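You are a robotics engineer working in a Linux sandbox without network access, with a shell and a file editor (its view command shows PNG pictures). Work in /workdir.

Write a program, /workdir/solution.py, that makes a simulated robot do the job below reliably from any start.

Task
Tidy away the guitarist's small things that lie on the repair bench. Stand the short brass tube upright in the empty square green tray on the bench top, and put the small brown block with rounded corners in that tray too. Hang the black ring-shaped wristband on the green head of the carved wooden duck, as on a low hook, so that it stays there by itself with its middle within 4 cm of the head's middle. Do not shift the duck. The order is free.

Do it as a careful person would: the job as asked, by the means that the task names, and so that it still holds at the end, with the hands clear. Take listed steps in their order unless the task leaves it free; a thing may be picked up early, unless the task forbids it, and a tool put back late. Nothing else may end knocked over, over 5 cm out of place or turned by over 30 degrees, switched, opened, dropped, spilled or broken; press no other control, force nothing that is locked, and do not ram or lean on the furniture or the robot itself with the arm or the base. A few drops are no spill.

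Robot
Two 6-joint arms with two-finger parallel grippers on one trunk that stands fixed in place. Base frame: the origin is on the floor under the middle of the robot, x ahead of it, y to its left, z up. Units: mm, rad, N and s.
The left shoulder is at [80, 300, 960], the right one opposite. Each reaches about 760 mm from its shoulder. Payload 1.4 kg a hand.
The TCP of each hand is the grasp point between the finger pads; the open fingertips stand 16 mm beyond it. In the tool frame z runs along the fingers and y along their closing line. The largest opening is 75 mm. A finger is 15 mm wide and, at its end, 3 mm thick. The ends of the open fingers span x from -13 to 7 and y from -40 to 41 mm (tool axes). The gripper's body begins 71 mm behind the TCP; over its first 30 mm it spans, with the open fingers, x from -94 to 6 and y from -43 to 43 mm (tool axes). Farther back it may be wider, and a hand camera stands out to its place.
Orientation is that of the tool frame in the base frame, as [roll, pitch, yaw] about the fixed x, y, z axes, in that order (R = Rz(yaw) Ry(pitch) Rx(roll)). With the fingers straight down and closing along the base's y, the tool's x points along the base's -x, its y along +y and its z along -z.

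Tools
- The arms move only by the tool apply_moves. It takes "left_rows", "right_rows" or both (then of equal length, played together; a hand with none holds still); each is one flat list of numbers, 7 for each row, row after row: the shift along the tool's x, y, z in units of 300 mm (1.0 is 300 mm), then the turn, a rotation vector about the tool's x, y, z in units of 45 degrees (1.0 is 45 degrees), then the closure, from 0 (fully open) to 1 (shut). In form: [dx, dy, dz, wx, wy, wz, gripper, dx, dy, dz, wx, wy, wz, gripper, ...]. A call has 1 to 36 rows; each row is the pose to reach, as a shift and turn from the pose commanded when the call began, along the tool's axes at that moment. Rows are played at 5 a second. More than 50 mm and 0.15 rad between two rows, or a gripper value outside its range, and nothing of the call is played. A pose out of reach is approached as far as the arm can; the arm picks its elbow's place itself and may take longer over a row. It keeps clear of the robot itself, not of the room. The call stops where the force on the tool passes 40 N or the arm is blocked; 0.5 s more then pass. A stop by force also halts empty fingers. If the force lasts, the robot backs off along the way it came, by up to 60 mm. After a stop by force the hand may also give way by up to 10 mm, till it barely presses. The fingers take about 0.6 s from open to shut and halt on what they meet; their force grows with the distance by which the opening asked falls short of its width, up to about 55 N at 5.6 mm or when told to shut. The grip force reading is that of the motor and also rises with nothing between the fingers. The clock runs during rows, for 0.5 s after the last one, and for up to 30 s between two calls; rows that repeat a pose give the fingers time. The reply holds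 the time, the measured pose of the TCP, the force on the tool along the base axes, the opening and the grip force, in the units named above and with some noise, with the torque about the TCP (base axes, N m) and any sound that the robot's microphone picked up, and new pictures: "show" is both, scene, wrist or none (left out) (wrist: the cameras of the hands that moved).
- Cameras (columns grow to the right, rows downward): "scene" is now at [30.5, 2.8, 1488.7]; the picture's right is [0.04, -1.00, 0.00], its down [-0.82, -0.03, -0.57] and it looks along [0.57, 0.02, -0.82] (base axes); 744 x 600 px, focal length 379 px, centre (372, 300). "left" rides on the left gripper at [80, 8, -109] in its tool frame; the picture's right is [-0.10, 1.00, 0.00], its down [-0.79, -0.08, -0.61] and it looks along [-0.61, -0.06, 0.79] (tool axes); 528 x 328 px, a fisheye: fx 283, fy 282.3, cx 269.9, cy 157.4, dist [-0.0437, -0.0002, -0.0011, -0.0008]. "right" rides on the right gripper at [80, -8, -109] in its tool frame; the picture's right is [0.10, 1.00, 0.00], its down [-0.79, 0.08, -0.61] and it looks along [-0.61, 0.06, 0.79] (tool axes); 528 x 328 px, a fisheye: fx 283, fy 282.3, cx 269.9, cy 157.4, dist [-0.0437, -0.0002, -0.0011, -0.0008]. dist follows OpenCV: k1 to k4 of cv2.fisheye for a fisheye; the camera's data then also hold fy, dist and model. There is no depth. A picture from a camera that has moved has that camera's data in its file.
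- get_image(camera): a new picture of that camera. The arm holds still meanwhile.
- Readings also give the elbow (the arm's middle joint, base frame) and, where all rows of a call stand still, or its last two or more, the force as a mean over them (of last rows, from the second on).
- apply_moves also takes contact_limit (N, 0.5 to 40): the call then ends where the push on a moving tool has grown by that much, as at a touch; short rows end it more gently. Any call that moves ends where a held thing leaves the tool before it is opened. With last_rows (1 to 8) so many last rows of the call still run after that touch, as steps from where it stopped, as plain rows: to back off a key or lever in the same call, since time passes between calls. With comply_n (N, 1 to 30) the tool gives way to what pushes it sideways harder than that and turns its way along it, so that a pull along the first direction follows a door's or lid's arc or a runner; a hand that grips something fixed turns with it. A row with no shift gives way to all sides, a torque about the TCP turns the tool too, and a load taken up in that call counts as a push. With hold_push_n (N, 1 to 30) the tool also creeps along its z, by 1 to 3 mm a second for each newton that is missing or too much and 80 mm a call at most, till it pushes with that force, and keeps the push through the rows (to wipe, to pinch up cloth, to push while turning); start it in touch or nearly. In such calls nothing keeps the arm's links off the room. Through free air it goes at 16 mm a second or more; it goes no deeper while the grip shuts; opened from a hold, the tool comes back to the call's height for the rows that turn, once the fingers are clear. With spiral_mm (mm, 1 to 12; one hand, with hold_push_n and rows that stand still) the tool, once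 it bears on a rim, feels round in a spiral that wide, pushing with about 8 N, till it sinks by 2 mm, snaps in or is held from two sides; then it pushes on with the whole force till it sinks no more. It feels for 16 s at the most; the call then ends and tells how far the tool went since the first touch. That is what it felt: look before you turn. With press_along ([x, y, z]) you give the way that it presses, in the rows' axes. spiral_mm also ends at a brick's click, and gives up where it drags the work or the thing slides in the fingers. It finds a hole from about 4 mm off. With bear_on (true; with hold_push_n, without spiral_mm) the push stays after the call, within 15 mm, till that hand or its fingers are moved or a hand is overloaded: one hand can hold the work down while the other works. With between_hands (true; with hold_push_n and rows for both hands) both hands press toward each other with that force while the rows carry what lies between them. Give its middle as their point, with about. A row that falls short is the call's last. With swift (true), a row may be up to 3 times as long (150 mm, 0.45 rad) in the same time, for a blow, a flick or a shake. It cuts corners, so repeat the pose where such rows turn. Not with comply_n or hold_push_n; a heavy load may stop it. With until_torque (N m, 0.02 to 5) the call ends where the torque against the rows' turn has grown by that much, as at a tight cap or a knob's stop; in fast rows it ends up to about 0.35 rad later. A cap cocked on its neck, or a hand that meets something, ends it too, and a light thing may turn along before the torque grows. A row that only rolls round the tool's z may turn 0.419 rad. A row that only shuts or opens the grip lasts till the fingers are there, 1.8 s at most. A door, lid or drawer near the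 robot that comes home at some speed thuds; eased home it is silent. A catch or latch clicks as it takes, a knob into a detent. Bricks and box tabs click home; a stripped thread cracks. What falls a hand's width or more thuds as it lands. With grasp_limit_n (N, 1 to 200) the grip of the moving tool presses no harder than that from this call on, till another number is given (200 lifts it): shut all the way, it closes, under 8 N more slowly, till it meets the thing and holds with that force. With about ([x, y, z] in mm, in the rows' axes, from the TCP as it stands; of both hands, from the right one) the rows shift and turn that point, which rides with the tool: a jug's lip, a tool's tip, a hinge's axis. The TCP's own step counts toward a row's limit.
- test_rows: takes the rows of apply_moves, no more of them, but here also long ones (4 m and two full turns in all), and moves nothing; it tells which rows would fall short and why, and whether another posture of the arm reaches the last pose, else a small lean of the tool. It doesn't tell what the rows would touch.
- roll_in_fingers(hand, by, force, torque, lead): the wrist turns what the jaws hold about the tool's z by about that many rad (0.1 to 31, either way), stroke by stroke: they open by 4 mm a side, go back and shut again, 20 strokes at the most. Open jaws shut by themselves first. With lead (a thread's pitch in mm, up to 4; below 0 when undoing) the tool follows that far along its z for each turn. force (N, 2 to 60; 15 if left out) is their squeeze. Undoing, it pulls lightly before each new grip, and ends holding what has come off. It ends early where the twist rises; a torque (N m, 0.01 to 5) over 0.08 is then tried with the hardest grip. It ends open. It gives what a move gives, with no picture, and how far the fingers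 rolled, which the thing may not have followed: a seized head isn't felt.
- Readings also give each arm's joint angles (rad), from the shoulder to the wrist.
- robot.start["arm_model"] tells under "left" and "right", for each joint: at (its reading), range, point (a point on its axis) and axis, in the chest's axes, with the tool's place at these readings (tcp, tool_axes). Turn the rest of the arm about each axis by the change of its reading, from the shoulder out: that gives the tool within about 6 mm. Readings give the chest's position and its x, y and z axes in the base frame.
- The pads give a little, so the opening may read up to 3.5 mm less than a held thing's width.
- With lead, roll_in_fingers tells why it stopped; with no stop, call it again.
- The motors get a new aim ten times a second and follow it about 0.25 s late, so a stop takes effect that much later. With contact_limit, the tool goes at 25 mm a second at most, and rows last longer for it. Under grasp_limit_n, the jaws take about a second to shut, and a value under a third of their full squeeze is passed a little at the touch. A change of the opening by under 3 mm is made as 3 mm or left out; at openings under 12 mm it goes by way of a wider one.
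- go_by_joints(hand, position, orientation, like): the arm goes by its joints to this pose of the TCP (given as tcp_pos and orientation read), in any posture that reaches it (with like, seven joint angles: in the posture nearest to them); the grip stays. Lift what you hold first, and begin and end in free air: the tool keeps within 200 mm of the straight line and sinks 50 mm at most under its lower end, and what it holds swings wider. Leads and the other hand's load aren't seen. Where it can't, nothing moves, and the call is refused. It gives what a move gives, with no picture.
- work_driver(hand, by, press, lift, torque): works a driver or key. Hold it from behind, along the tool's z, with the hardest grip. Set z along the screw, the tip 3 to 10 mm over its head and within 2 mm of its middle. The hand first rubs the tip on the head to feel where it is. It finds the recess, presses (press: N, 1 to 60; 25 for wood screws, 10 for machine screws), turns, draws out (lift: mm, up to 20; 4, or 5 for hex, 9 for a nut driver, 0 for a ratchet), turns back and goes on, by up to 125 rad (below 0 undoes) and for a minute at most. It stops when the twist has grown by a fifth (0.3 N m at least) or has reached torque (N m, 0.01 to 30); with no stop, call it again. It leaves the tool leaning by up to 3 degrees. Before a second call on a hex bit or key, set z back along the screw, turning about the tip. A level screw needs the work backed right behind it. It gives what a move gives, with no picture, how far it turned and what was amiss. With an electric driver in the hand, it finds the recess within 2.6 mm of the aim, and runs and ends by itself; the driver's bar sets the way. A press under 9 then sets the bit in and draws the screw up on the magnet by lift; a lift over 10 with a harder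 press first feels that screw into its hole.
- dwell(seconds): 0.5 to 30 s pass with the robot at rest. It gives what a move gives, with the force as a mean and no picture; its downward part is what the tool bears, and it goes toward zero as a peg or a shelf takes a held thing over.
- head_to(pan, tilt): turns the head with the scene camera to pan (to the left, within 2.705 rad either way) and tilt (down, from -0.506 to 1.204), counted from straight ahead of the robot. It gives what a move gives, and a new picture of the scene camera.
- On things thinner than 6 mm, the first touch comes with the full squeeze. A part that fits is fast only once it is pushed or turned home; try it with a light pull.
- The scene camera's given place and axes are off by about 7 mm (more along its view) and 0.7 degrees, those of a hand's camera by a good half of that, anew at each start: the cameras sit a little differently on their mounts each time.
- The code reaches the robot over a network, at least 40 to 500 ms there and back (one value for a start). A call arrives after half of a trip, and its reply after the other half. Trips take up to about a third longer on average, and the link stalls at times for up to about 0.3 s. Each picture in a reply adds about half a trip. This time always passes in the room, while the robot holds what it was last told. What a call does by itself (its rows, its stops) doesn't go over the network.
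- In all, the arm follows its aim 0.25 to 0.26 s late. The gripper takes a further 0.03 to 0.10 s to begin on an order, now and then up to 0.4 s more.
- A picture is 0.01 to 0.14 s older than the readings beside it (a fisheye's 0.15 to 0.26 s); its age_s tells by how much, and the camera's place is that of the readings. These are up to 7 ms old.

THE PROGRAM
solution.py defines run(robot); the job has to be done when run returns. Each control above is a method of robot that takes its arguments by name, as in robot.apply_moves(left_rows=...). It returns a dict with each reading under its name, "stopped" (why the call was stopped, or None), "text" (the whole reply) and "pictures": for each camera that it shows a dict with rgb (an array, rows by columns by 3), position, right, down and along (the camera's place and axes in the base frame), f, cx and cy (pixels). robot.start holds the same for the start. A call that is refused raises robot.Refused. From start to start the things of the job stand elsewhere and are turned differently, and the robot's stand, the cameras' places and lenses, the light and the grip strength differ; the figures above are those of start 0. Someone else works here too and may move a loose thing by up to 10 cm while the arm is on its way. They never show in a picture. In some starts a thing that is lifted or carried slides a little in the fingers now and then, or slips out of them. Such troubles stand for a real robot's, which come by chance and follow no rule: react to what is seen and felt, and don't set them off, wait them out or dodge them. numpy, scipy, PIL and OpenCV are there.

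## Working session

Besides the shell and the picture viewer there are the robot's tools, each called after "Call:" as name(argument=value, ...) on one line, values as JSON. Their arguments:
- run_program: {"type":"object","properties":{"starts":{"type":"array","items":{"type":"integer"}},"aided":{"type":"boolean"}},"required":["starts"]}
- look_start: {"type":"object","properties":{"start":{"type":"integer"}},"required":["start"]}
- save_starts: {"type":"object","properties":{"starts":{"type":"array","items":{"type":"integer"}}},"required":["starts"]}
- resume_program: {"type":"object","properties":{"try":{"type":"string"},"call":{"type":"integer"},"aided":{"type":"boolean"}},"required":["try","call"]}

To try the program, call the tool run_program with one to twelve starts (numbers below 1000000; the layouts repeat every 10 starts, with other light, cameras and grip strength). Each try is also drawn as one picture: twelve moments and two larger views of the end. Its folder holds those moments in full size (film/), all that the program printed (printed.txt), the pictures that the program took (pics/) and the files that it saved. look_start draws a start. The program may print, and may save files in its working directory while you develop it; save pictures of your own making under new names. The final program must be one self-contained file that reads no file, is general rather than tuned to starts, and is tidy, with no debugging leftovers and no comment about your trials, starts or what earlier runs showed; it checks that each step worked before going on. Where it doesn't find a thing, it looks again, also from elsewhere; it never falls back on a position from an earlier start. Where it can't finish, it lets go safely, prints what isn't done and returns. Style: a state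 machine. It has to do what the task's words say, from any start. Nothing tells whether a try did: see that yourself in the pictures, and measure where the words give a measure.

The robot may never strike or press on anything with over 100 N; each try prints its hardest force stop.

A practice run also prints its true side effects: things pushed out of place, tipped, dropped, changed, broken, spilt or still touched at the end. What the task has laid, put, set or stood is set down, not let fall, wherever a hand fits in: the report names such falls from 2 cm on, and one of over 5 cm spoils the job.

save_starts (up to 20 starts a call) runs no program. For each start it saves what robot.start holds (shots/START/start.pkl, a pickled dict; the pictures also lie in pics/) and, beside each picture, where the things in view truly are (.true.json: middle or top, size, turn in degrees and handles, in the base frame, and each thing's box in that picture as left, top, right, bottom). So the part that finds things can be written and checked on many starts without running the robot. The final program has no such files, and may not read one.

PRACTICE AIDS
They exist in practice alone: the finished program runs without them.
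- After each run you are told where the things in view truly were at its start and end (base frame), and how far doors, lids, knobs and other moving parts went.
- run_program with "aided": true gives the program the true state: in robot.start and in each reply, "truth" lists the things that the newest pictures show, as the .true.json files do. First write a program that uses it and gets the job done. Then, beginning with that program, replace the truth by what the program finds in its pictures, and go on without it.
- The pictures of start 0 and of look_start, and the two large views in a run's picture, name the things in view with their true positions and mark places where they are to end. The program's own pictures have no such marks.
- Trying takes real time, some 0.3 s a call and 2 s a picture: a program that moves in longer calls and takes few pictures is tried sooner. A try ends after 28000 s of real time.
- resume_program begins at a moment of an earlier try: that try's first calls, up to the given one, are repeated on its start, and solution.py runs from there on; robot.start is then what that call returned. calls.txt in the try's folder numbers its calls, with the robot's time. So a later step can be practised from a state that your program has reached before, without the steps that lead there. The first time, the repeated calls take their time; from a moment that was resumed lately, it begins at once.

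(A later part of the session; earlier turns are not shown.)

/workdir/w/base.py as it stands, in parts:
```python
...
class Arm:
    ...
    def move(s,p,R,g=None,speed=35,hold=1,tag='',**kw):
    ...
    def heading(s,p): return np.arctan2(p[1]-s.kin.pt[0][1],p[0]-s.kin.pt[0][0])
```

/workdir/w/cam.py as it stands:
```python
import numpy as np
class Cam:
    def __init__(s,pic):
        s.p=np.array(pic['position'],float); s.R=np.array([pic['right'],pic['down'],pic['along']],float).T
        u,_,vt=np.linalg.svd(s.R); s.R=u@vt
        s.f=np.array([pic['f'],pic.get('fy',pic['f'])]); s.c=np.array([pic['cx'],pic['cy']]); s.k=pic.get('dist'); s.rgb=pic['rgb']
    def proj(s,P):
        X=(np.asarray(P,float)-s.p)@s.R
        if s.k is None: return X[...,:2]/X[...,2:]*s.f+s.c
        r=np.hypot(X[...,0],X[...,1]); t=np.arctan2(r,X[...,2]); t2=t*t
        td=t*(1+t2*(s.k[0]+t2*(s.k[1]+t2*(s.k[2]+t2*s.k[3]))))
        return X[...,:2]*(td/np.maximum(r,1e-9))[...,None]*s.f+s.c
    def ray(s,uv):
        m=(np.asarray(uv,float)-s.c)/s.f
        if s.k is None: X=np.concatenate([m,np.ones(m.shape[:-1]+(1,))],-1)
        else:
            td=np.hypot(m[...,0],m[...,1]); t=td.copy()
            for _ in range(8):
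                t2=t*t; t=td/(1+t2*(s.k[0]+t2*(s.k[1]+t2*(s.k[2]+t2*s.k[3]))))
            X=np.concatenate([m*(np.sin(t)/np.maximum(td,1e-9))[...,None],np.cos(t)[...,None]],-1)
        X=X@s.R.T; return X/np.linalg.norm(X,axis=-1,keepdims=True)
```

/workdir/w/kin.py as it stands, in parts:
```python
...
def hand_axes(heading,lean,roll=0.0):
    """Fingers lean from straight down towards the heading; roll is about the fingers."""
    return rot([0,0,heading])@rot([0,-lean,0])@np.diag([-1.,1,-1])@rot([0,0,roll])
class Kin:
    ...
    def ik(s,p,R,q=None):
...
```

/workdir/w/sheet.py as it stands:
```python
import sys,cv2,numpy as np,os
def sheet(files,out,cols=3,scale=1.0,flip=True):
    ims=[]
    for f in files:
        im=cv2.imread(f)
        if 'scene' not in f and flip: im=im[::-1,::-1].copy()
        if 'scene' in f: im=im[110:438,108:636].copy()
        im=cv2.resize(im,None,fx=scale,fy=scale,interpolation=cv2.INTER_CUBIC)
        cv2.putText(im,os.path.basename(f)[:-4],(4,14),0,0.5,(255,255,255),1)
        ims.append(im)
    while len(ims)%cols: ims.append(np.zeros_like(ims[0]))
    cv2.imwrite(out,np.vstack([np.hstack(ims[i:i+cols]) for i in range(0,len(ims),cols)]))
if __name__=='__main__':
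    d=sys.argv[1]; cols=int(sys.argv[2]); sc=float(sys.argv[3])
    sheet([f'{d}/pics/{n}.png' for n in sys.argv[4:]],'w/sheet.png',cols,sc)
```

View /workdir/w/z.png

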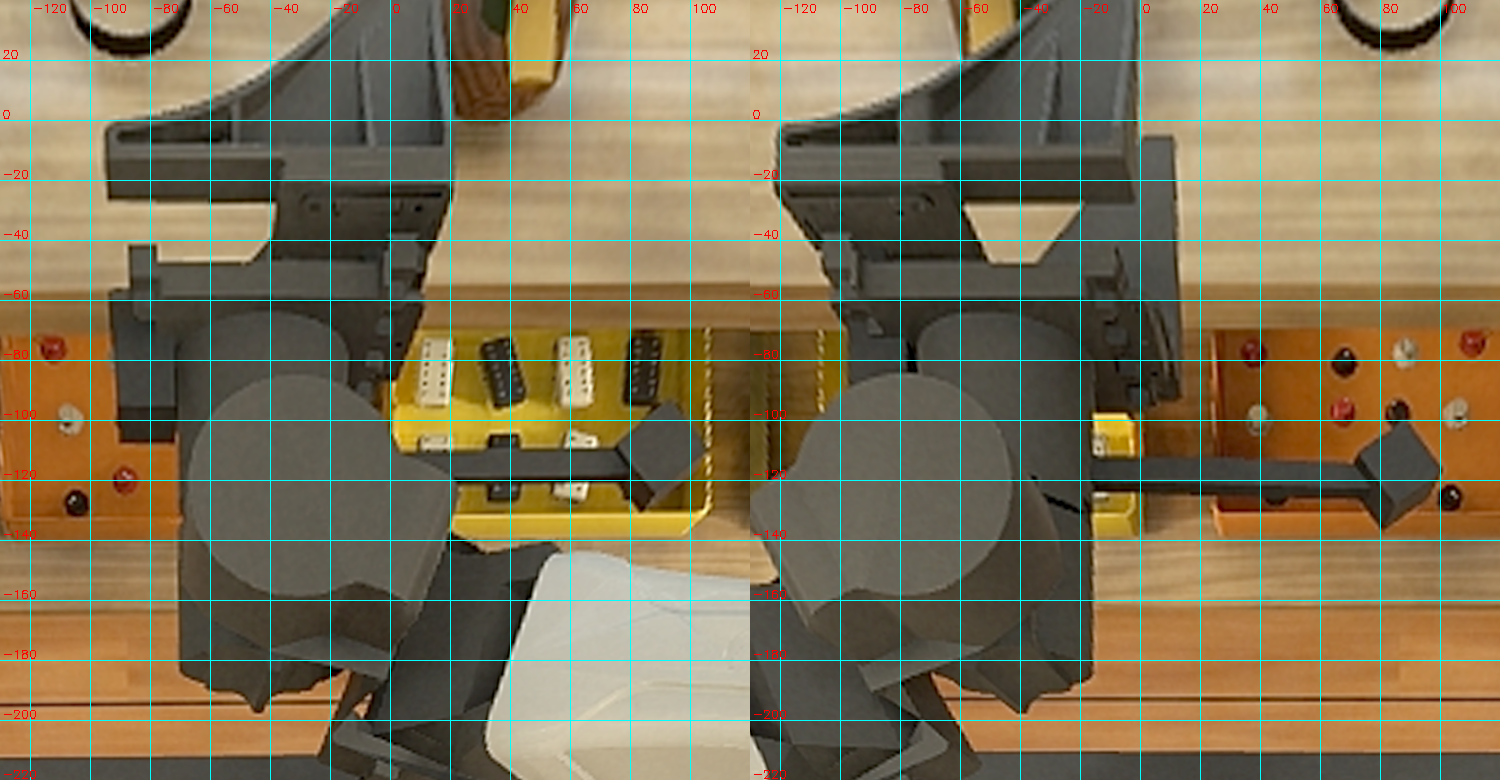

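View /workdir/w/z2.png

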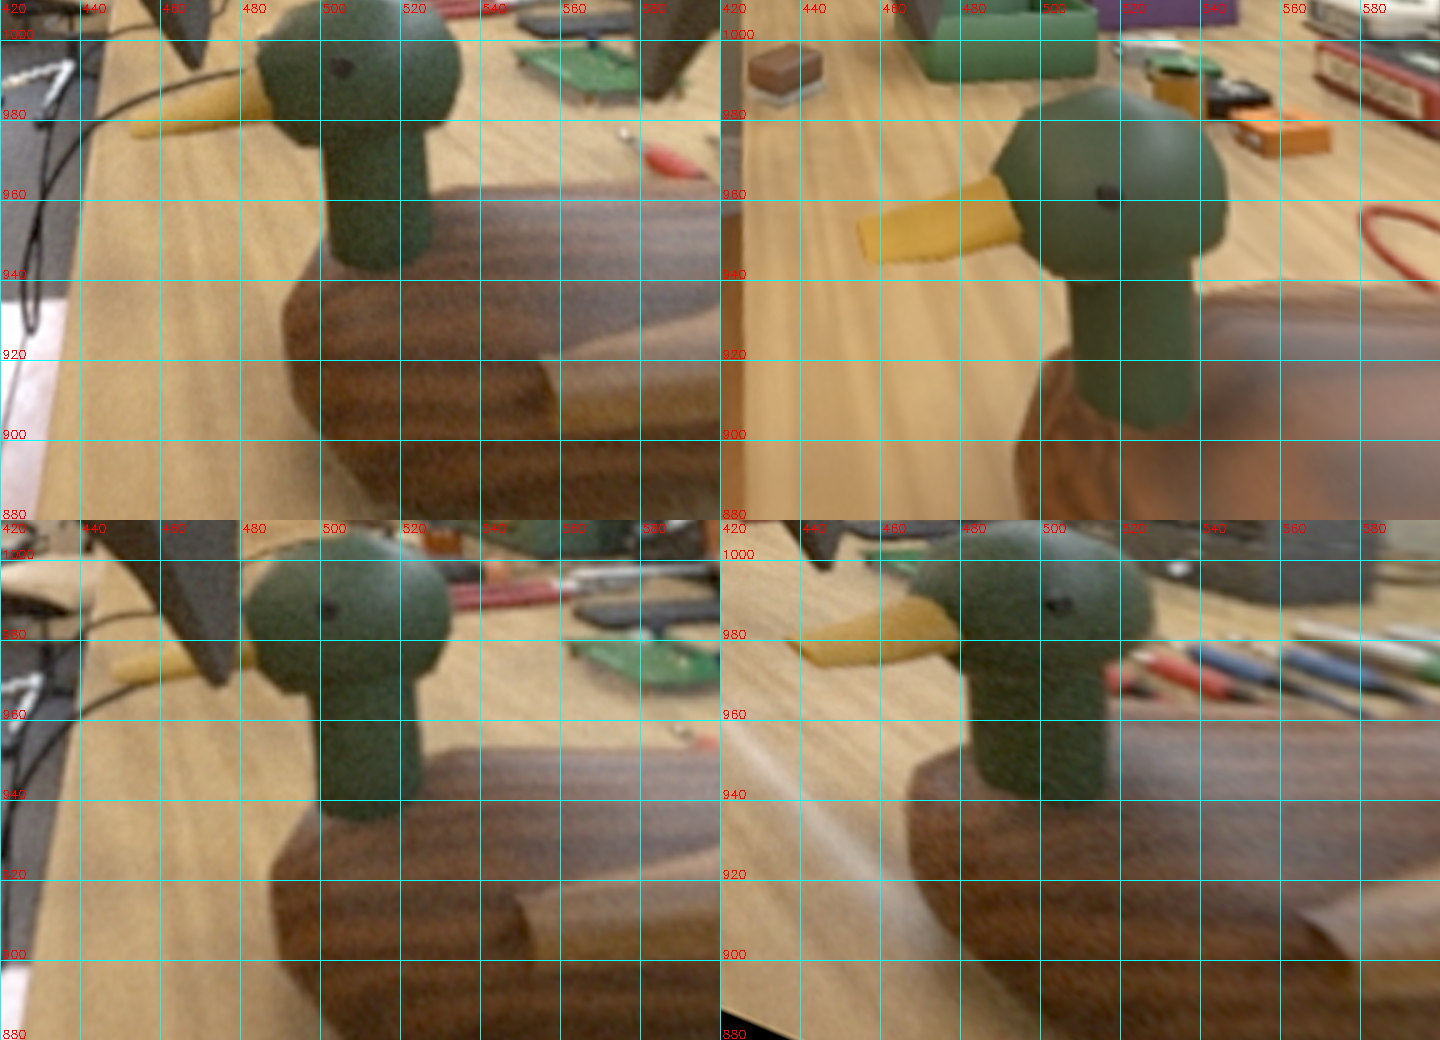

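```bash
cd /workdir
cat > w/e2.py <<'E'
def run(robot):
    log=[]
    L=Arm(robot,'left',log);Rr=Arm(robot,'right',log)
    d=np.radians
    T={t['name']:t for t in robot.start['truth'] if 'centre' in t}
    log.append(('start','left',None,None,robot.start))
    def park(A,sg): A.move([300,sg*400,1040],hand_axes(sg*d(22),d(20)),tag='park',speed=45)
    for A,sg in ((L,1),(Rr,-1)):
        A.move(A.p+[-15,0,150],hand_axes(0,d(10)),tag='up',speed=45); park(A,sg)
    rep=robot.head_to(pan=0.0,tilt=0.9); log.append(('head','left',None,None,rep))
    T.update({t['name']:t for t in rep['truth'] if 'centre' in t})
    def view(A,name,offs,c=None):
        c=np.array(T[name]['centre'],float) if c is None else c; h=A.heading(c); u=np.array([np.cos(h),np.sin(h),0])
        for back,z in offs:
            p=c-back*u; p[2]=z
            for lean in (25,30,35,40,45,50,55,60):
                q,e=A.kin.ik(p,hand_axes(h,d(lean)))
                if e<1 and q[2]>0.85 and q[3]<1.4: break
            A.move(p,hand_axes(h,d(lean)),tag=name,hold=3,show='wrist',speed=45)
    view(Rr,'felt waxing block',[(60,1000),(20,945)])
    view(Rr,'brass slide',[(80,1000),(30,950)])
    view(Rr,'green tested tray',[(90,1000),(30,960)])
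    park(Rr,-1)
    hd=np.array(T['carved duck']['centre'],float)+[-53,0,48]
    view(L,'duck',[(80,1050),(15,1035)],hd)
    view(L,'wristband',[(80,1040),(60,990),(20,945),(80,1040)])
    pickle.dump(log,open('log.pkl','wb'))
E
cat w/kin.py w/base.py w/e2.py > solution.py
```

```text
(no output)
```

Call:
run_program(starts=[10,11,12,13,14,5,6,7,8,9], aided=true)

```text
start 10: the program ran to its end; ended at 38 s after 18 calls; force stops 0; side effects: none; picture: runs/004_start10/film.png
truly, at the start (base frame, mm): brass slide middle [654.0, -57.0, 880.0], turned -162.0 degrees; green tested tray top [620.0, -270.0, 853.0], turned 0.0 degrees; felt waxing block middle [452.0, -204.0, 865.0], turned 136.0 degrees; wristband middle [580.0, -40.0, 857.0], turned 0.0 degrees; carved duck middle [563.0, 150.0, 918.0], turned 0.0 degrees; green tested tray middle [620.0, -270.0, 875.0], turned 0.0 degrees; red instrument lead plug middle [710.0, 298.0, 857.0], turned 0.0 degrees; guitar lead far plug middle [555.0, 578.0, 857.0], turned -1.0 degrees; rechargeable battery middle [734.0, -236.0, 859.0], turned 99.0 degrees; fuzz pedal foot button middle [748.0, -350.0, 897.0], slid to -0.0 (shut 0.0, open 3.0); red instrument lead far plug middle [750.0, 288.0, 857.0], turned 0.0 degrees; rechargeable battery middle [734.0, -188.0, 859.0], turned 94.0 degrees; nine volt battery middle [734.0, -140.0, 859.0], turned 89.0 degrees; red instrument lead middle [730.0, 124.0, 854.0]; blue instrument lead plug middle [785.0, 298.0, 857.0], turned 0.0 degrees; fuzz pedal middle [790.0, -350.0, 870.0], turned -90.0 degrees
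truly, at the end (base frame, mm): brass slide middle [654.0, -57.0, 880.0], turned -162.0 degrees; green tested tray top [620.0, -270.0, 853.0], turned 0.0 degrees; felt waxing block middle [452.0, -204.0, 865.0], turned 136.0 degrees; wristband middle [580.0, -40.0, 857.0], turned 0.0 degrees; carved duck middle [563.0, 150.0, 918.0], turned 0.0 degrees; nine volt battery middle [734.0, -93.0, 859.0], turned 84.0 degrees; red instrument lead middle [730.0, 124.0, 854.0]; nine volt battery middle [734.0, -140.0, 859.0], turned 89.0 degrees; green tested tray middle [620.0, -270.0, 875.0], turned 0.0 degrees; rechargeable battery middle [734.0, -188.0, 859.0], turned 94.0 degrees; blue instrument lead middle [804.0, 124.0, 854.0]; rechargeable battery middle [734.0, -236.0, 859.0], turned 99.0 degrees; red instrument lead far plug middle [750.0, 288.0, 857.0], turned 0.0 degrees; green microphone lead middle [885.0, 118.0, 854.0]; battery tester middle [890.0, -130.0, 867.0], turned -90.0 degrees; blue instrument lead plug middle [785.0, 298.0, 857.0], turned 0.0 degrees
truly, parts that move: fuzz pedal foot button slides from 0 (shut) to 3 (open) mm: -0 at the start, -0 to -0 on the way, -0 at the end; fuzz pedal fuzz knob turns from 0 (shut) to 270 (open) degrees: 135 at the start, 135 to 135 on the way, 135 at the end; fuzz pedal level knob turns from 0 (shut) to 270 (open) degrees: 135 at the start, 135 to 135 on the way, 135 at the end; battery tester test button slides from 0 (shut) to 3 (open) mm: -0 at the start, -0 to -0 on the way, -0 at the end
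up left t 1.7 cmd [ 382.8  299.6 1035.9] err [-0.8  0.1 -5.4] [ 0.2   1.   -0.06] F [0.0, 0.3, -1.9] w 75.1 0.0 None
park left t 3.4 cmd [ 300.  400. 1040.] err [ 0.8  0.8 -0.2] [0.17 0.38 0.09] F [2.8, 0.3, 2.9] w 75.1 0.0 None
up right t 5.2 cmd [ 383.9 -300.8 1035. ] err [ 0.6  0.5 -4.8] [ 0.2   1.12 -0.  ] F [0.2, -1.5, -1.6] w 75.1 0.2 None
park right t 7.0 cmd [ 300. -400. 1040.] err [ 0.7  0.6 -0.8] [-0.13  0.49 -0.09] F [1.9, -0.3, 2.3] w 75.1 0.0 None
felt waxing block right t 11.1 cmd [ 393.7 -218.3 1000. ] err [-2.4 -0.6  0.1] [ 0.24  0.25 -0.69] F [-3.4, -1.0, -1.1] w 75.1 0.0 None
felt waxing block right t 13.0 cmd [ 432.6 -208.8  945. ] err [ 0.4 -0.3  5.5] [ 0.35 -0.66 -0.56] F [-1.2, -0.7, 1.9] w 75.1 0.1 None
brass slide right t 15.6 cmd [ 580.   -87.3 1000. ] err [ 1.4 -1.4  3.9] [ 0.44 -0.68 -0.24] F [-8.3, -3.6, -3.2] w 75.1 0.0 None
brass slide right t 17.5 cmd [626.2 -68.4 950. ] err [-1.3 -2.1  4.3] [ 0.16 -0.34 -0.12] F [-7.3, -2.8, -1.9] w 75.1 0.1 None
green tested tray right t 20.2 cmd [ 530.1 -274.8 1000. ] err [ 0.5  0.3 -9.4] [ 0.03  0.94 -0.12] F [1.1, 0.0, -2.5] w 75.1 0.1 None
green tested tray right t 22.2 cmd [ 590.  -271.6  960. ] err [-1.4  0.5  3. ] [-0.03 -0.08 -0.06] F [-7.7, -1.2, -2.5] w 75.1 0.0 None
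park right t 24.9 cmd [ 300. -400. 1040.] err [ 4.1 -0.9  0.9] [-0.22 -0.03 -0.16] F [2.6, -0.1, 1.9] w 75.1 0.0 None
duck left t 27.5 cmd [ 434.1  175.3 1050. ] err [-1.4  0.8  1.4] [-0.14 -0.17  0.38] F [-2.4, 0.2, -1.0] w 75.1 0.0 None
duck left t 29.4 cmd [ 495.8  154.7 1035. ] err [-1.8  0.9  3.4] [-0.36 -0.83  0.38] F [-6.2, 2.3, -2.9] w 75.1 0.1 None
wristband left t 31.8 cmd [ 513.     3.8 1040. ] err [-1.5 -1.1  6. ] [-0.43 -0.17  0.11] F [-2.0, 1.6, -0.8] w 75.1 0.0 None
wristband left t 33.7 cmd [529.8  -7.2 990. ] err [-1.8 -0.2  3.7] [-0.35 -0.24 -0.04] F [-5.8, 3.6, -3.3] w 75.1 0.1 None
wristband left t 35.6 cmd [563.3 -29.1 945. ] err [-2.  -0.5  7.7] [-0.3  -0.19  0.18] F [-3.1, 1.8, 0.3] w 75.1 0.1 None
wristband left t 37.8 cmd [ 513.     3.8 1040. ] err [ 1.1 -1.3 -5.7] [0.18 0.39 0.14] F [5.9, -3.1, 2.8] w 75.1 0.0 None

start 11: the program ran to its end; ended at 43 s after 18 calls; force stops 0; side effects: none; picture: runs/004_start11/film.png
truly, at the start (base frame, mm): brass slide middle [516.0, -38.0, 880.0], turned -106.0 degrees; green tested tray top [620.0, -220.0, 853.0], turned 0.0 degrees; felt waxing block middle [625.0, -93.0, 865.0], turned -22.0 degrees; wristband middle [580.0, 10.0, 857.0], turned 0.0 degrees; carved duck middle [563.0, 200.0, 918.0], turned 0.0 degrees; green tested tray middle [620.0, -220.0, 875.0], turned 0.0 degrees; red instrument lead plug middle [710.0, 348.0, 857.0], turned 0.0 degrees; fuzz pedal foot button middle [748.0, -300.0, 897.0], slid to -0.0 (shut 0.0, open 3.0); rechargeable battery middle [734.0, -186.0, 859.0], turned 99.0 degrees; red instrument lead far plug middle [750.0, 338.0, 857.0], turned 0.0 degrees; red instrument lead middle [730.0, 174.0, 854.0]; guitar lead far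 plug middle [555.0, 628.0, 857.0], turned -1.0 degrees; rechargeable battery middle [734.0, -138.0, 859.0], turned 94.0 degrees; fuzz pedal middle [790.0, -300.0, 870.0], turned -90.0 degrees; blue instrument lead plug middle [785.0, 348.0, 857.0], turned 0.0 degrees; nine volt battery middle [734.0, -90.0, 859.0], turned 89.0 degrees
truly, at the end (base frame, mm): brass slide middle [516.0, -38.0, 880.0], turned -106.0 degrees; green tested tray top [620.0, -220.0, 853.0], turned 0.0 degrees; felt waxing block middle [625.0, -93.0, 865.0], turned -22.0 degrees; wristband middle [580.0, 10.0, 857.0], turned 0.0 degrees; carved duck middle [563.0, 200.0, 918.0], turned 0.0 degrees; nine volt battery middle [734.0, -43.0, 859.0], turned 84.0 degrees; red instrument lead middle [730.0, 174.0, 854.0]; nine volt battery middle [734.0, -90.0, 859.0], turned 89.0 degrees; green tested tray middle [620.0, -220.0, 875.0], turned 0.0 degrees; rechargeable battery middle [734.0, -138.0, 859.0], turned 94.0 degrees; rechargeable battery middle [734.0, -186.0, 859.0], turned 99.0 degrees; blue instrument lead middle [804.0, 174.0, 854.0]; red instrument lead plug middle [710.0, 348.0, 857.0], turned 0.0 degrees; red instrument lead far plug middle [750.0, 338.0, 857.0], turned 0.0 degrees; battery tester middle [890.0, -80.0, 867.0], turned -90.0 degrees; green microphone lead middle [885.0, 168.0, 854.0]
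truly, parts that move: fuzz pedal foot button slides from 0 (shut) to 3 (open) mm: -0 at the start, -0 to -0 on the way, -0 at the end; fuzz pedal level knob turns from 0 (shut) to 270 (open) degrees: 135 at the start, 135 to 135 on the way, 135 at the end; fuzz pedal fuzz knob turns from 0 (shut) to 270 (open) degrees: 135 at the start, 135 to 135 on the way, 135 at the end; battery tester test button slides from 0 (shut) to 3 (open) mm: -0 at the start, -0 to -0 on the way, -0 at the end
up left t 1.8 cmd [ 378.8  299.1 1041.6] err [-1.  -1.8 -4.3] [-0.2   0.72 -0.06] F [-1.1, 0.5, -1.6] w 75.0 0.0 None
park left t 3.9 cmd [ 300.  400. 1040.] err [0.6 1.1 0.2] [0.36 0.34 0.15] F [1.7, -0.6, 1.0] w 75.0 0.0 None
up right t 5.9 cmd [ 379.6 -300.8 1034.1] err [-2.6  0.2 -5.1] [0.03 0.78 0.1 ] F [0.7, 0.8, -1.6] w 75.0 0.0 None
park right t 7.9 cmd [ 300. -400. 1040.] err [ 1.1 -0.5  0.5] [-0.37  0.03 -0.22] F [1.9, 0.6, 1.4] w 75.0 0.0 None
felt waxing block right t 13.1 cmd [ 568.7 -113.7 1000. ] err [-3.  -0.7  1.3] [-0.12  0.27 -0.53] F [-6.6, -2.2, -2.4] w 75.0 0.2 None
felt waxing block right t 15.3 cmd [606.2 -99.9 945. ] err [-1.   0.2  2.2] [-0.03 -0.12 -0.62] F [-3.4, -1.3, -0.3] w 75.0 0.1 None
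brass slide right t 17.9 cmd [ 446.6  -77.9 1000. ] err [ 4.8  3.8 -3.6] [ 0.16 -0.35  0.32] F [3.7, 2.8, 1.5] w 75.0 0.0 None
brass slide right t 20.1 cmd [490. -53. 950.] err [-3.1 -1.4  0.6] [-0.18  0.25  0.09] F [-5.2, -1.9, -2.5] w 75.0 0.0 None
green tested tray right t 23.0 cmd [ 530.9 -232.7 1000. ] err [-1.  -1.5  0. ] [-0.26 -0.25 -0.28] F [-5.5, 0.1, -2.2] w 75.0 0.1 None
green tested tray right t 25.3 cmd [ 590.3 -224.2  960. ] err [-4.8 -2.2  2.1] [-0.12  0.25  0.04] F [-6.6, 0.3, -2.9] w 75.0 0.0 None
park right t 28.3 cmd [ 300. -400. 1040.] err [ 1.2 -0.5  3.9] [-0.26 -0.57 -0.33] F [2.3, 0.2, 1.6] w 75.0 0.0 None
duck left t 31.1 cmd [ 431.9  217.3 1050. ] err [-2.4  1.3 -0.9] [-0.15  0.17  0.31] F [-4.1, 2.3, -3.0] w 75.0 0.0 None
duck left t 33.3 cmd [ 495.4  203.3 1035. ] err [-2.4  1.7  0.8] [-0.16 -0.36  0.3 ] F [-6.4, 2.1, -3.0] w 75.0 0.0 None
wristband left t 35.9 cmd [ 510.1   49.  1040. ] err [-1.3  0.3  0.9] [-0.17  0.3  -0.07] F [-4.3, 3.2, -3.8] w 75.0 0.0 None
wristband left t 38.2 cmd [527.6  39.2 990. ] err [-1.1  0.7  3. ] [-0.29 -0.18  0.  ] F [-5.6, 3.4, -2.1] w 75.0 0.1 None
wristband left t 40.5 cmd [562.5  19.7 945. ] err [-1.1  0.8  6.5] [-0.21  0.13  0.03] F [-3.6, 2.5, -0.3] w 75.0 0.1 None
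wristband left t 43.0 cmd [ 510.1   49.  1040. ] err [ 4.  -1.9 -8.1] [ 0.04  0.58 -0.14] F [4.5, -1.6, 1.1] w 75.0 0.1 None

start 12: the program ran to its end; ended at 41 s after 18 calls; force stops 0; side effects: none; picture: runs/004_start12/film.png
truly, at the start (base frame, mm): brass slide middle [654.0, -26.0, 880.0], turned -165.0 degrees; green tested tray top [620.0, -220.0, 853.0], turned 0.0 degrees; felt waxing block middle [444.0, -71.0, 865.0], turned 57.0 degrees; wristband middle [580.0, 10.0, 857.0], turned 0.0 degrees; carved duck middle [563.0, 200.0, 918.0], turned 0.0 degrees; green tested tray middle [620.0, -220.0, 875.0], turned 0.0 degrees; red instrument lead plug middle [710.0, 348.0, 857.0], turned 0.0 degrees; fuzz pedal foot button middle [748.0, -300.0, 897.0], slid to -0.0 (shut 0.0, open 3.0); red instrument lead far plug middle [750.0, 338.0, 857.0], turned 0.0 degrees; rechargeable battery middle [734.0, -186.0, 859.0], turned 99.0 degrees; red instrument lead middle [730.0, 174.0, 854.0]; guitar lead far plug middle [555.0, 628.0, 857.0], turned -1.0 degrees; rechargeable battery middle [734.0, -138.0, 859.0], turned 94.0 degrees; blue instrument lead plug middle [785.0, 348.0, 857.0], turned 0.0 degrees; fuzz pedal middle [790.0, -300.0, 870.0], turned -90.0 degrees; nine volt battery middle [734.0, -90.0, 859.0], turned 89.0 degrees
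truly, at the end (base frame, mm): brass slide middle [654.0, -26.0, 880.0], turned -165.0 degrees; green tested tray top [620.0, -220.0, 853.0], turned 0.0 degrees; felt waxing block middle [444.0, -71.0, 865.0], turned 57.0 degrees; wristband middle [580.0, 10.0, 857.0], turned 0.0 degrees; carved duck middle [563.0, 200.0, 918.0], turned 0.0 degrees; nine volt battery middle [734.0, -43.0, 859.0], turned 84.0 degrees; red instrument lead middle [730.0, 174.0, 854.0]; nine volt battery middle [734.0, -90.0, 859.0], turned 89.0 degrees; green tested tray middle [620.0, -220.0, 875.0], turned 0.0 degrees; rechargeable battery middle [734.0, -138.0, 859.0], turned 94.0 degrees; blue instrument lead middle [804.0, 174.0, 854.0]; rechargeable battery middle [734.0, -186.0, 859.0], turned 99.0 degrees; red instrument lead plug middle [710.0, 348.0, 857.0], turned 0.0 degrees; red instrument lead far plug middle [750.0, 338.0, 857.0], turned 0.0 degrees; green microphone lead middle [885.0, 168.0, 854.0]; battery tester middle [890.0, -80.0, 867.0], turned -90.0 degrees
truly, parts that move: fuzz pedal foot button slides from 0 (shut) to 3 (open) mm: -0 at the start, -0 to -0 on the way, -0 at the end; fuzz pedal fuzz knob turns from 0 (shut) to 270 (open) degrees: 135 at the start, 135 to 135 on the way, 135 at the end; fuzz pedal level knob turns from 0 (shut) to 270 (open) degrees: 135 at the start, 135 to 135 on the way, 135 at the end; battery tester test button slides from 0 (shut) to 3 (open) mm: -0 at the start, -0 to -0 on the way, -0 at the end
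up left t 1.8 cmd [ 382.9  299.3 1035. ] err [-1.3 -1.  -6.5] [ 0.2   1.   -0.17] F [0.5, -0.5, -0.5] w 75.0 0.0 None
park left t 3.7 cmd [ 300.  400. 1040.] err [ 0.8 -1.4 -1.9] [ 0.09  0.59 -0.09] F [4.6, 1.2, 3.6] w 75.0 0.1 None
up right t 5.6 cmd [ 382.2 -299.9 1034.3] err [-0.2 -0.9 -4.3] [-0.09  0.72  0.13] F [-0.3, 0.1, -2.5] w 75.0 0.1 None
park right t 7.5 cmd [ 300. -400. 1040.] err [-1.2 -1.2  0.9] [-0.13  0.62 -0.45] F [2.3, -1.1, 2.3] w 75.0 0.1 None
felt waxing block right t 12.3 cmd [ 392.5 -101.7 1000. ] err [-1.7 -0.1 -1.8] [-0.17  0.12 -0.33] F [-2.9, -2.4, -2.0] w 75.0 0.1 None
felt waxing block right t 14.5 cmd [426.8 -81.2 945. ] err [-1.4 -0.2  4.5] [-0.26  0.07 -0.27] F [-3.6, -2.6, -0.9] w 75.0 0.1 None
brass slide right t 17.0 cmd [ 581.4  -59.5 1000. ] err [-1.4  0.   5.1] [-0.24 -0.02  0.03] F [-7.0, -2.5, -2.7] w 75.0 0.1 None
brass slide right t 19.2 cmd [626.8 -38.6 950. ] err [-3.2 -0.5  3.9] [-0.26  0.24 -0.02] F [-5.8, -1.1, -0.5] w 75.0 0.1 None
green tested tray right t 21.9 cmd [ 530.9 -232.7 1000. ] err [  1.8  -0.1 -11.6] [-0.21  1.26 -0.32] F [0.5, -0.2, -1.7] w 75.0 0.0 None
green tested tray right t 24.1 cmd [ 590.3 -224.2  960. ] err [-1.6 -0.7  2.1] [ 0.02  0.04 -0.23] F [-6.5, -0.5, -2.5] w 75.0 0.0 None
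park right t 27.0 cmd [ 300. -400. 1040.] err [ 3.9 -2.4 -0.5] [-0.36 -0.22 -0.3 ] F [2.7, -0.3, 2.0] w 75.0 0.0 None
duck left t 29.7 cmd [ 431.9  217.4 1050. ] err [-3.8 -0.3  0.1] [-0.15 -0.06  0.46] F [-4.9, 1.8, -2.7] w 75.0 0.1 None
duck left t 31.8 cmd [ 495.4  203.3 1035. ] err [-1.2 -0.5  2.7] [-0.19 -0.47  0.42] F [-5.1, 1.7, -2.2] w 75.0 0.1 None
wristband left t 34.4 cmd [ 510.1   49.  1040. ] err [ 0.5 -0.3  3.6] [ 0.01 -0.13  0.01] F [-0.1, 0.0, 0.2] w 75.0 0.1 None
wristband left t 36.5 cmd [527.6  39.2 990. ] err [-0.5  0.4  4.4] [-0.31 -0.49  0.05] F [-4.9, 3.3, -2.0] w 75.0 0.0 None
wristband left t 38.7 cmd [562.5  19.7 945. ] err [0.6 0.5 6.2] [-0.19 -0.48  0.07] F [0.6, 0.1, 1.2] w 75.0 0.1 None
wristband left t 41.0 cmd [ 510.1   49.  1040. ] err [ 1.5  0.  -6. ] [0.4  0.57 0.12] F [0.4, -0.9, -2.0] w 75.0 0.1 None

start 13: the program ran to its end; ended at 35 s after 18 calls; force stops 0; side effects: none; picture: runs/004_start13/film.png
truly, at the start (base frame, mm): brass slide middle [645.0, -65.0, 880.0], turned -163.0 degrees; green tested tray top [620.0, -170.0, 853.0], turned 0.0 degrees; felt waxing block middle [447.0, -112.0, 865.0], turned -3.0 degrees; wristband middle [580.0, 60.0, 857.0], turned 0.0 degrees; carved duck middle [563.0, 250.0, 918.0], turned 0.0 degrees; green tested tray middle [620.0, -170.0, 875.0], turned 0.0 degrees; fuzz pedal foot button middle [748.0, -250.0, 897.0], slid to -0.0 (shut 0.0, open 3.0); rechargeable battery middle [734.0, -136.0, 859.0], turned 99.0 degrees; fuzz pedal middle [790.0, -250.0, 870.0], turned -90.0 degrees; rechargeable battery middle [734.0, -88.0, 859.0], turned 94.0 degrees; fuzz pedal level knob middle [802.0, -276.0, 899.0], turned to 135.0 degrees (shut 0.0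, open 270.0); fuzz pedal fuzz knob middle [802.0, -224.0, 899.0], turned to 135.0 degrees (shut 0.0, open 270.0); red instrument lead plug middle [710.0, 398.0, 857.0], turned 0.0 degrees; nine volt battery middle [734.0, -40.0, 859.0], turned 89.0 degrees; red instrument lead middle [730.0, 224.0, 854.0]; label roll middle [760.0, -540.0, 868.0], turned 0.0 degrees
truly, at the end (base frame, mm): brass slide middle [645.0, -65.0, 880.0], turned -163.0 degrees; green tested tray top [620.0, -170.0, 853.0], turned 0.0 degrees; felt waxing block middle [447.0, -112.0, 865.0], turned -3.0 degrees; wristband middle [580.0, 60.0, 857.0], turned 0.0 degrees; carved duck middle [563.0, 250.0, 918.0], turned 0.0 degrees; nine volt battery middle [734.0, 7.0, 859.0], turned 84.0 degrees; red instrument lead middle [730.0, 224.0, 854.0]; nine volt battery middle [734.0, -40.0, 859.0], turned 89.0 degrees; green tested tray middle [620.0, -170.0, 875.0], turned 0.0 degrees; rechargeable battery middle [734.0, -88.0, 859.0], turned 94.0 degrees; rechargeable battery middle [734.0, -136.0, 859.0], turned 99.0 degrees; blue instrument lead middle [804.0, 224.0, 854.0]; red instrument lead plug middle [710.0, 398.0, 857.0], turned 0.0 degrees; red instrument lead far plug middle [750.0, 388.0, 857.0], turned 0.0 degrees; battery tester middle [890.0, -30.0, 867.0], turned -90.0 degrees; green microphone lead middle [885.0, 218.0, 854.0]
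truly, parts that move: fuzz pedal foot button slides from 0 (shut) to 3 (open) mm: -0 at the start, -0 to -0 on the way, -0 at the end; fuzz pedal level knob turns from 0 (shut) to 270 (open) degrees: 135 at the start, 135 to 135 on the way, 135 at the end; fuzz pedal fuzz knob turns from 0 (shut) to 270 (open) degrees: 135 at the start, 135 to 135 on the way, 135 at the end; battery tester test button slides from 0 (shut) to 3 (open) mm: -0 at the start, -0 to -0 on the way, -0 at the end
up left t 1.6 cmd [ 290.8  299.1 1034. ] err [ 0.1 -1.2 -1. ] [-0.2   0.78 -0.13] F [3.9, 1.1, 0.3] w 74.9 0.0 None
park left t 3.5 cmd [ 300.  400. 1040.] err [0.6 1.5 2.6] [0.09 0.29 0.16] F [1.1, -1.0, 2.1] w 74.9 0.1 None
up right t 5.1 cmd [ 382.4 -301.6 1032.6] err [ 0.1 -0.7 -7.1] [-0.03  0.72 -0.04] F [-0.4, -0.5, -2.1] w 74.9 0.1 None
park right t 6.8 cmd [ 300. -400. 1040.] err [-0.7 -3.4  1.4] [0.01 0.55 0.24] F [0.6, 0.7, 0.1] w 74.9 0.0 None
felt waxing block right t 11.1 cmd [ 393.  -138.2 1000. ] err [-1.1 -2.6  2.8] [ 0.01  0.03 -0.69] F [-4.1, -1.8, -1.9] w 74.9 0.0 None
felt waxing block right t 12.8 cmd [ 429.  -120.7  945. ] err [-1.6 -2.8  7.9] [ 0.14 -0.36 -0.6 ] F [-2.1, -2.1, -0.4] w 74.9 0.1 None
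brass slide right t 15.0 cmd [ 570.8  -94.8 1000. ] err [-4.6  0.5  6.8] [ 0.03 -0.72  0.3 ] F [-7.0, -1.8, -2.7] w 74.9 0.0 None
brass slide right t 16.8 cmd [617.2 -76.2 950. ] err [-7.   0.2  5.1] [-0.29  0.34  0.19] F [-6.8, -3.0, -1.0] w 74.9 0.0 None
green tested tray right t 18.9 cmd [ 532.3 -190.3 1000. ] err [-2.2  5.8 -4.7] [0.02 0.73 0.53] F [-0.8, -0.3, -1.5] w 74.9 0.1 None
green tested tray right t 20.7 cmd [ 590.8 -176.8  960. ] err [-3.2  3.1  7.3] [ 0.2  -0.55  0.27] F [-4.1, -0.2, 0.1] w 74.9 0.0 None
park right t 23.4 cmd [ 300. -400. 1040.] err [ 3.1 -1.1  2.5] [-0.33 -0.3  -0.05] F [2.6, 0.0, 1.0] w 74.9 0.1 None
duck left t 25.7 cmd [ 430.5  258.8 1050. ] err [-0.9  2.2  0.5] [-0.08  0.03  0.49] F [-4.3, 1.3, -2.7] w 74.9 0.0 None
duck left t 27.4 cmd [ 495.1  251.7 1035. ] err [-0.5 -2.2  3.6] [-0.23 -0.36  0.04] F [-4.9, -0.2, -3.6] w 74.9 0.1 None
wristband left t 29.6 cmd [ 507.4   93.5 1040. ] err [ 0.4 -1.6  3.5] [-0.2  -0.04  0.16] F [-2.3, 0.7, -0.4] w 74.9 0.1 None
wristband left t 31.4 cmd [525.5  85.1 990. ] err [ 0.3 -0.8  3.4] [-0.06 -0.06  0.03] F [-4.3, 1.8, -1.7] w 74.9 0.1 None
wristband left t 33.1 cmd [561.8  68.4 945. ] err [ 0.3 -0.4  9.2] [-0.1 -0.4  0.1] F [-1.1, -0.9, 1.5] w 74.9 0.1 None
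wristband left t 35.1 cmd [ 507.4   93.5 1040. ] err [ 1.7 -1.  -6.5] [0.33 0.53 0.04] F [-0.9, 0.0, -2.9] w 74.9 0.1 None

start 14: the program ran to its end; ended at 33 s after 18 calls; force stops 0; side effects: none; picture: runs/004_start14/film.png
truly, at the start (base frame, mm): brass slide middle [572.0, -66.0, 880.0], turned -59.0 degrees; green tested tray top [620.0, -220.0, 853.0], turned 0.0 degrees; felt waxing block middle [454.0, -107.0, 865.0], turned -77.0 degrees; wristband middle [580.0, 10.0, 857.0], turned 0.0 degrees; carved duck middle [563.0, 200.0, 918.0], turned 0.0 degrees; green tested tray middle [620.0, -220.0, 875.0], turned 0.0 degrees; red instrument lead plug middle [710.0, 348.0, 857.0], turned 0.0 degrees; fuzz pedal foot button middle [748.0, -300.0, 897.0], slid to -0.0 (shut 0.0, open 3.0); rechargeable battery middle [734.0, -186.0, 859.0], turned 99.0 degrees; red instrument lead far plug middle [750.0, 338.0, 857.0], turned 0.0 degrees; red instrument lead middle [730.0, 174.0, 854.0]; guitar lead far plug middle [555.0, 628.0, 857.0], turned -1.0 degrees; rechargeable battery middle [734.0, -138.0, 859.0], turned 94.0 degrees; blue instrument lead plug middle [785.0, 348.0, 857.0], turned 0.0 degrees; fuzz pedal middle [790.0, -300.0, 870.0], turned -90.0 degrees; nine volt battery middle [734.0, -90.0, 859.0], turned 89.0 degrees
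truly, at the end (base frame, mm): brass slide middle [572.0, -66.0, 880.0], turned -59.0 degrees; green tested tray top [620.0, -220.0, 853.0], turned 0.0 degrees; felt waxing block middle [454.0, -107.0, 865.0], turned -77.0 degrees; wristband middle [580.0, 10.0, 857.0], turned 0.0 degrees; carved duck middle [563.0, 200.0, 918.0], turned 0.0 degrees; nine volt battery middle [734.0, -43.0, 859.0], turned 84.0 degrees; red instrument lead middle [730.0, 174.0, 854.0]; nine volt battery middle [734.0, -90.0, 859.0], turned 89.0 degrees; green tested tray middle [620.0, -220.0, 875.0], turned 0.0 degrees; rechargeable battery middle [734.0, -138.0, 859.0], turned 94.0 degrees; blue instrument lead middle [804.0, 174.0, 854.0]; rechargeable battery middle [734.0, -186.0, 859.0], turned 99.0 degrees; red instrument lead plug middle [710.0, 348.0, 857.0], turned 0.0 degrees; red instrument lead far plug middle [750.0, 338.0, 857.0], turned 0.0 degrees; green microphone lead middle [885.0, 168.0, 854.0]; battery tester middle [890.0, -80.0, 867.0], turned -90.0 degrees
truly, parts that move: fuzz pedal foot button slides from 0 (shut) to 3 (open) mm: -0 at the start, -0 to -0 on the way, -0 at the end; fuzz pedal fuzz knob turns from 0 (shut) to 270 (open) degrees: 135 at the start, 135 to 135 on the way, 135 at the end; fuzz pedal level knob turns from 0 (shut) to 270 (open) degrees: 135 at the start, 135 to 135 on the way, 135 at the end; battery tester test button slides from 0 (shut) to 3 (open) mm: -0 at the start, -0 to -0 on the way, -0 at the end
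up left t 1.7 cmd [ 382.7  303.6 1035.8] err [ 2.2  0.2 -4.6] [0.2  0.89 0.13] F [0.9, -0.1, -0.3] w 75.0 0.1 None
park left t 3.3 cmd [ 300.  400. 1040.] err [-0.9 -0.8  0.1] [0.13 0.49 0.2 ] F [0.6, -0.3, 0.2] w 75.0 0.0 None
up right t 4.9 cmd [ 382.5 -299.6 1034.6] err [ 0.   0.6 -4.7] [-0.32  0.6   0.15] F [1.3, -0.7, -0.6] w 75.0 0.1 None
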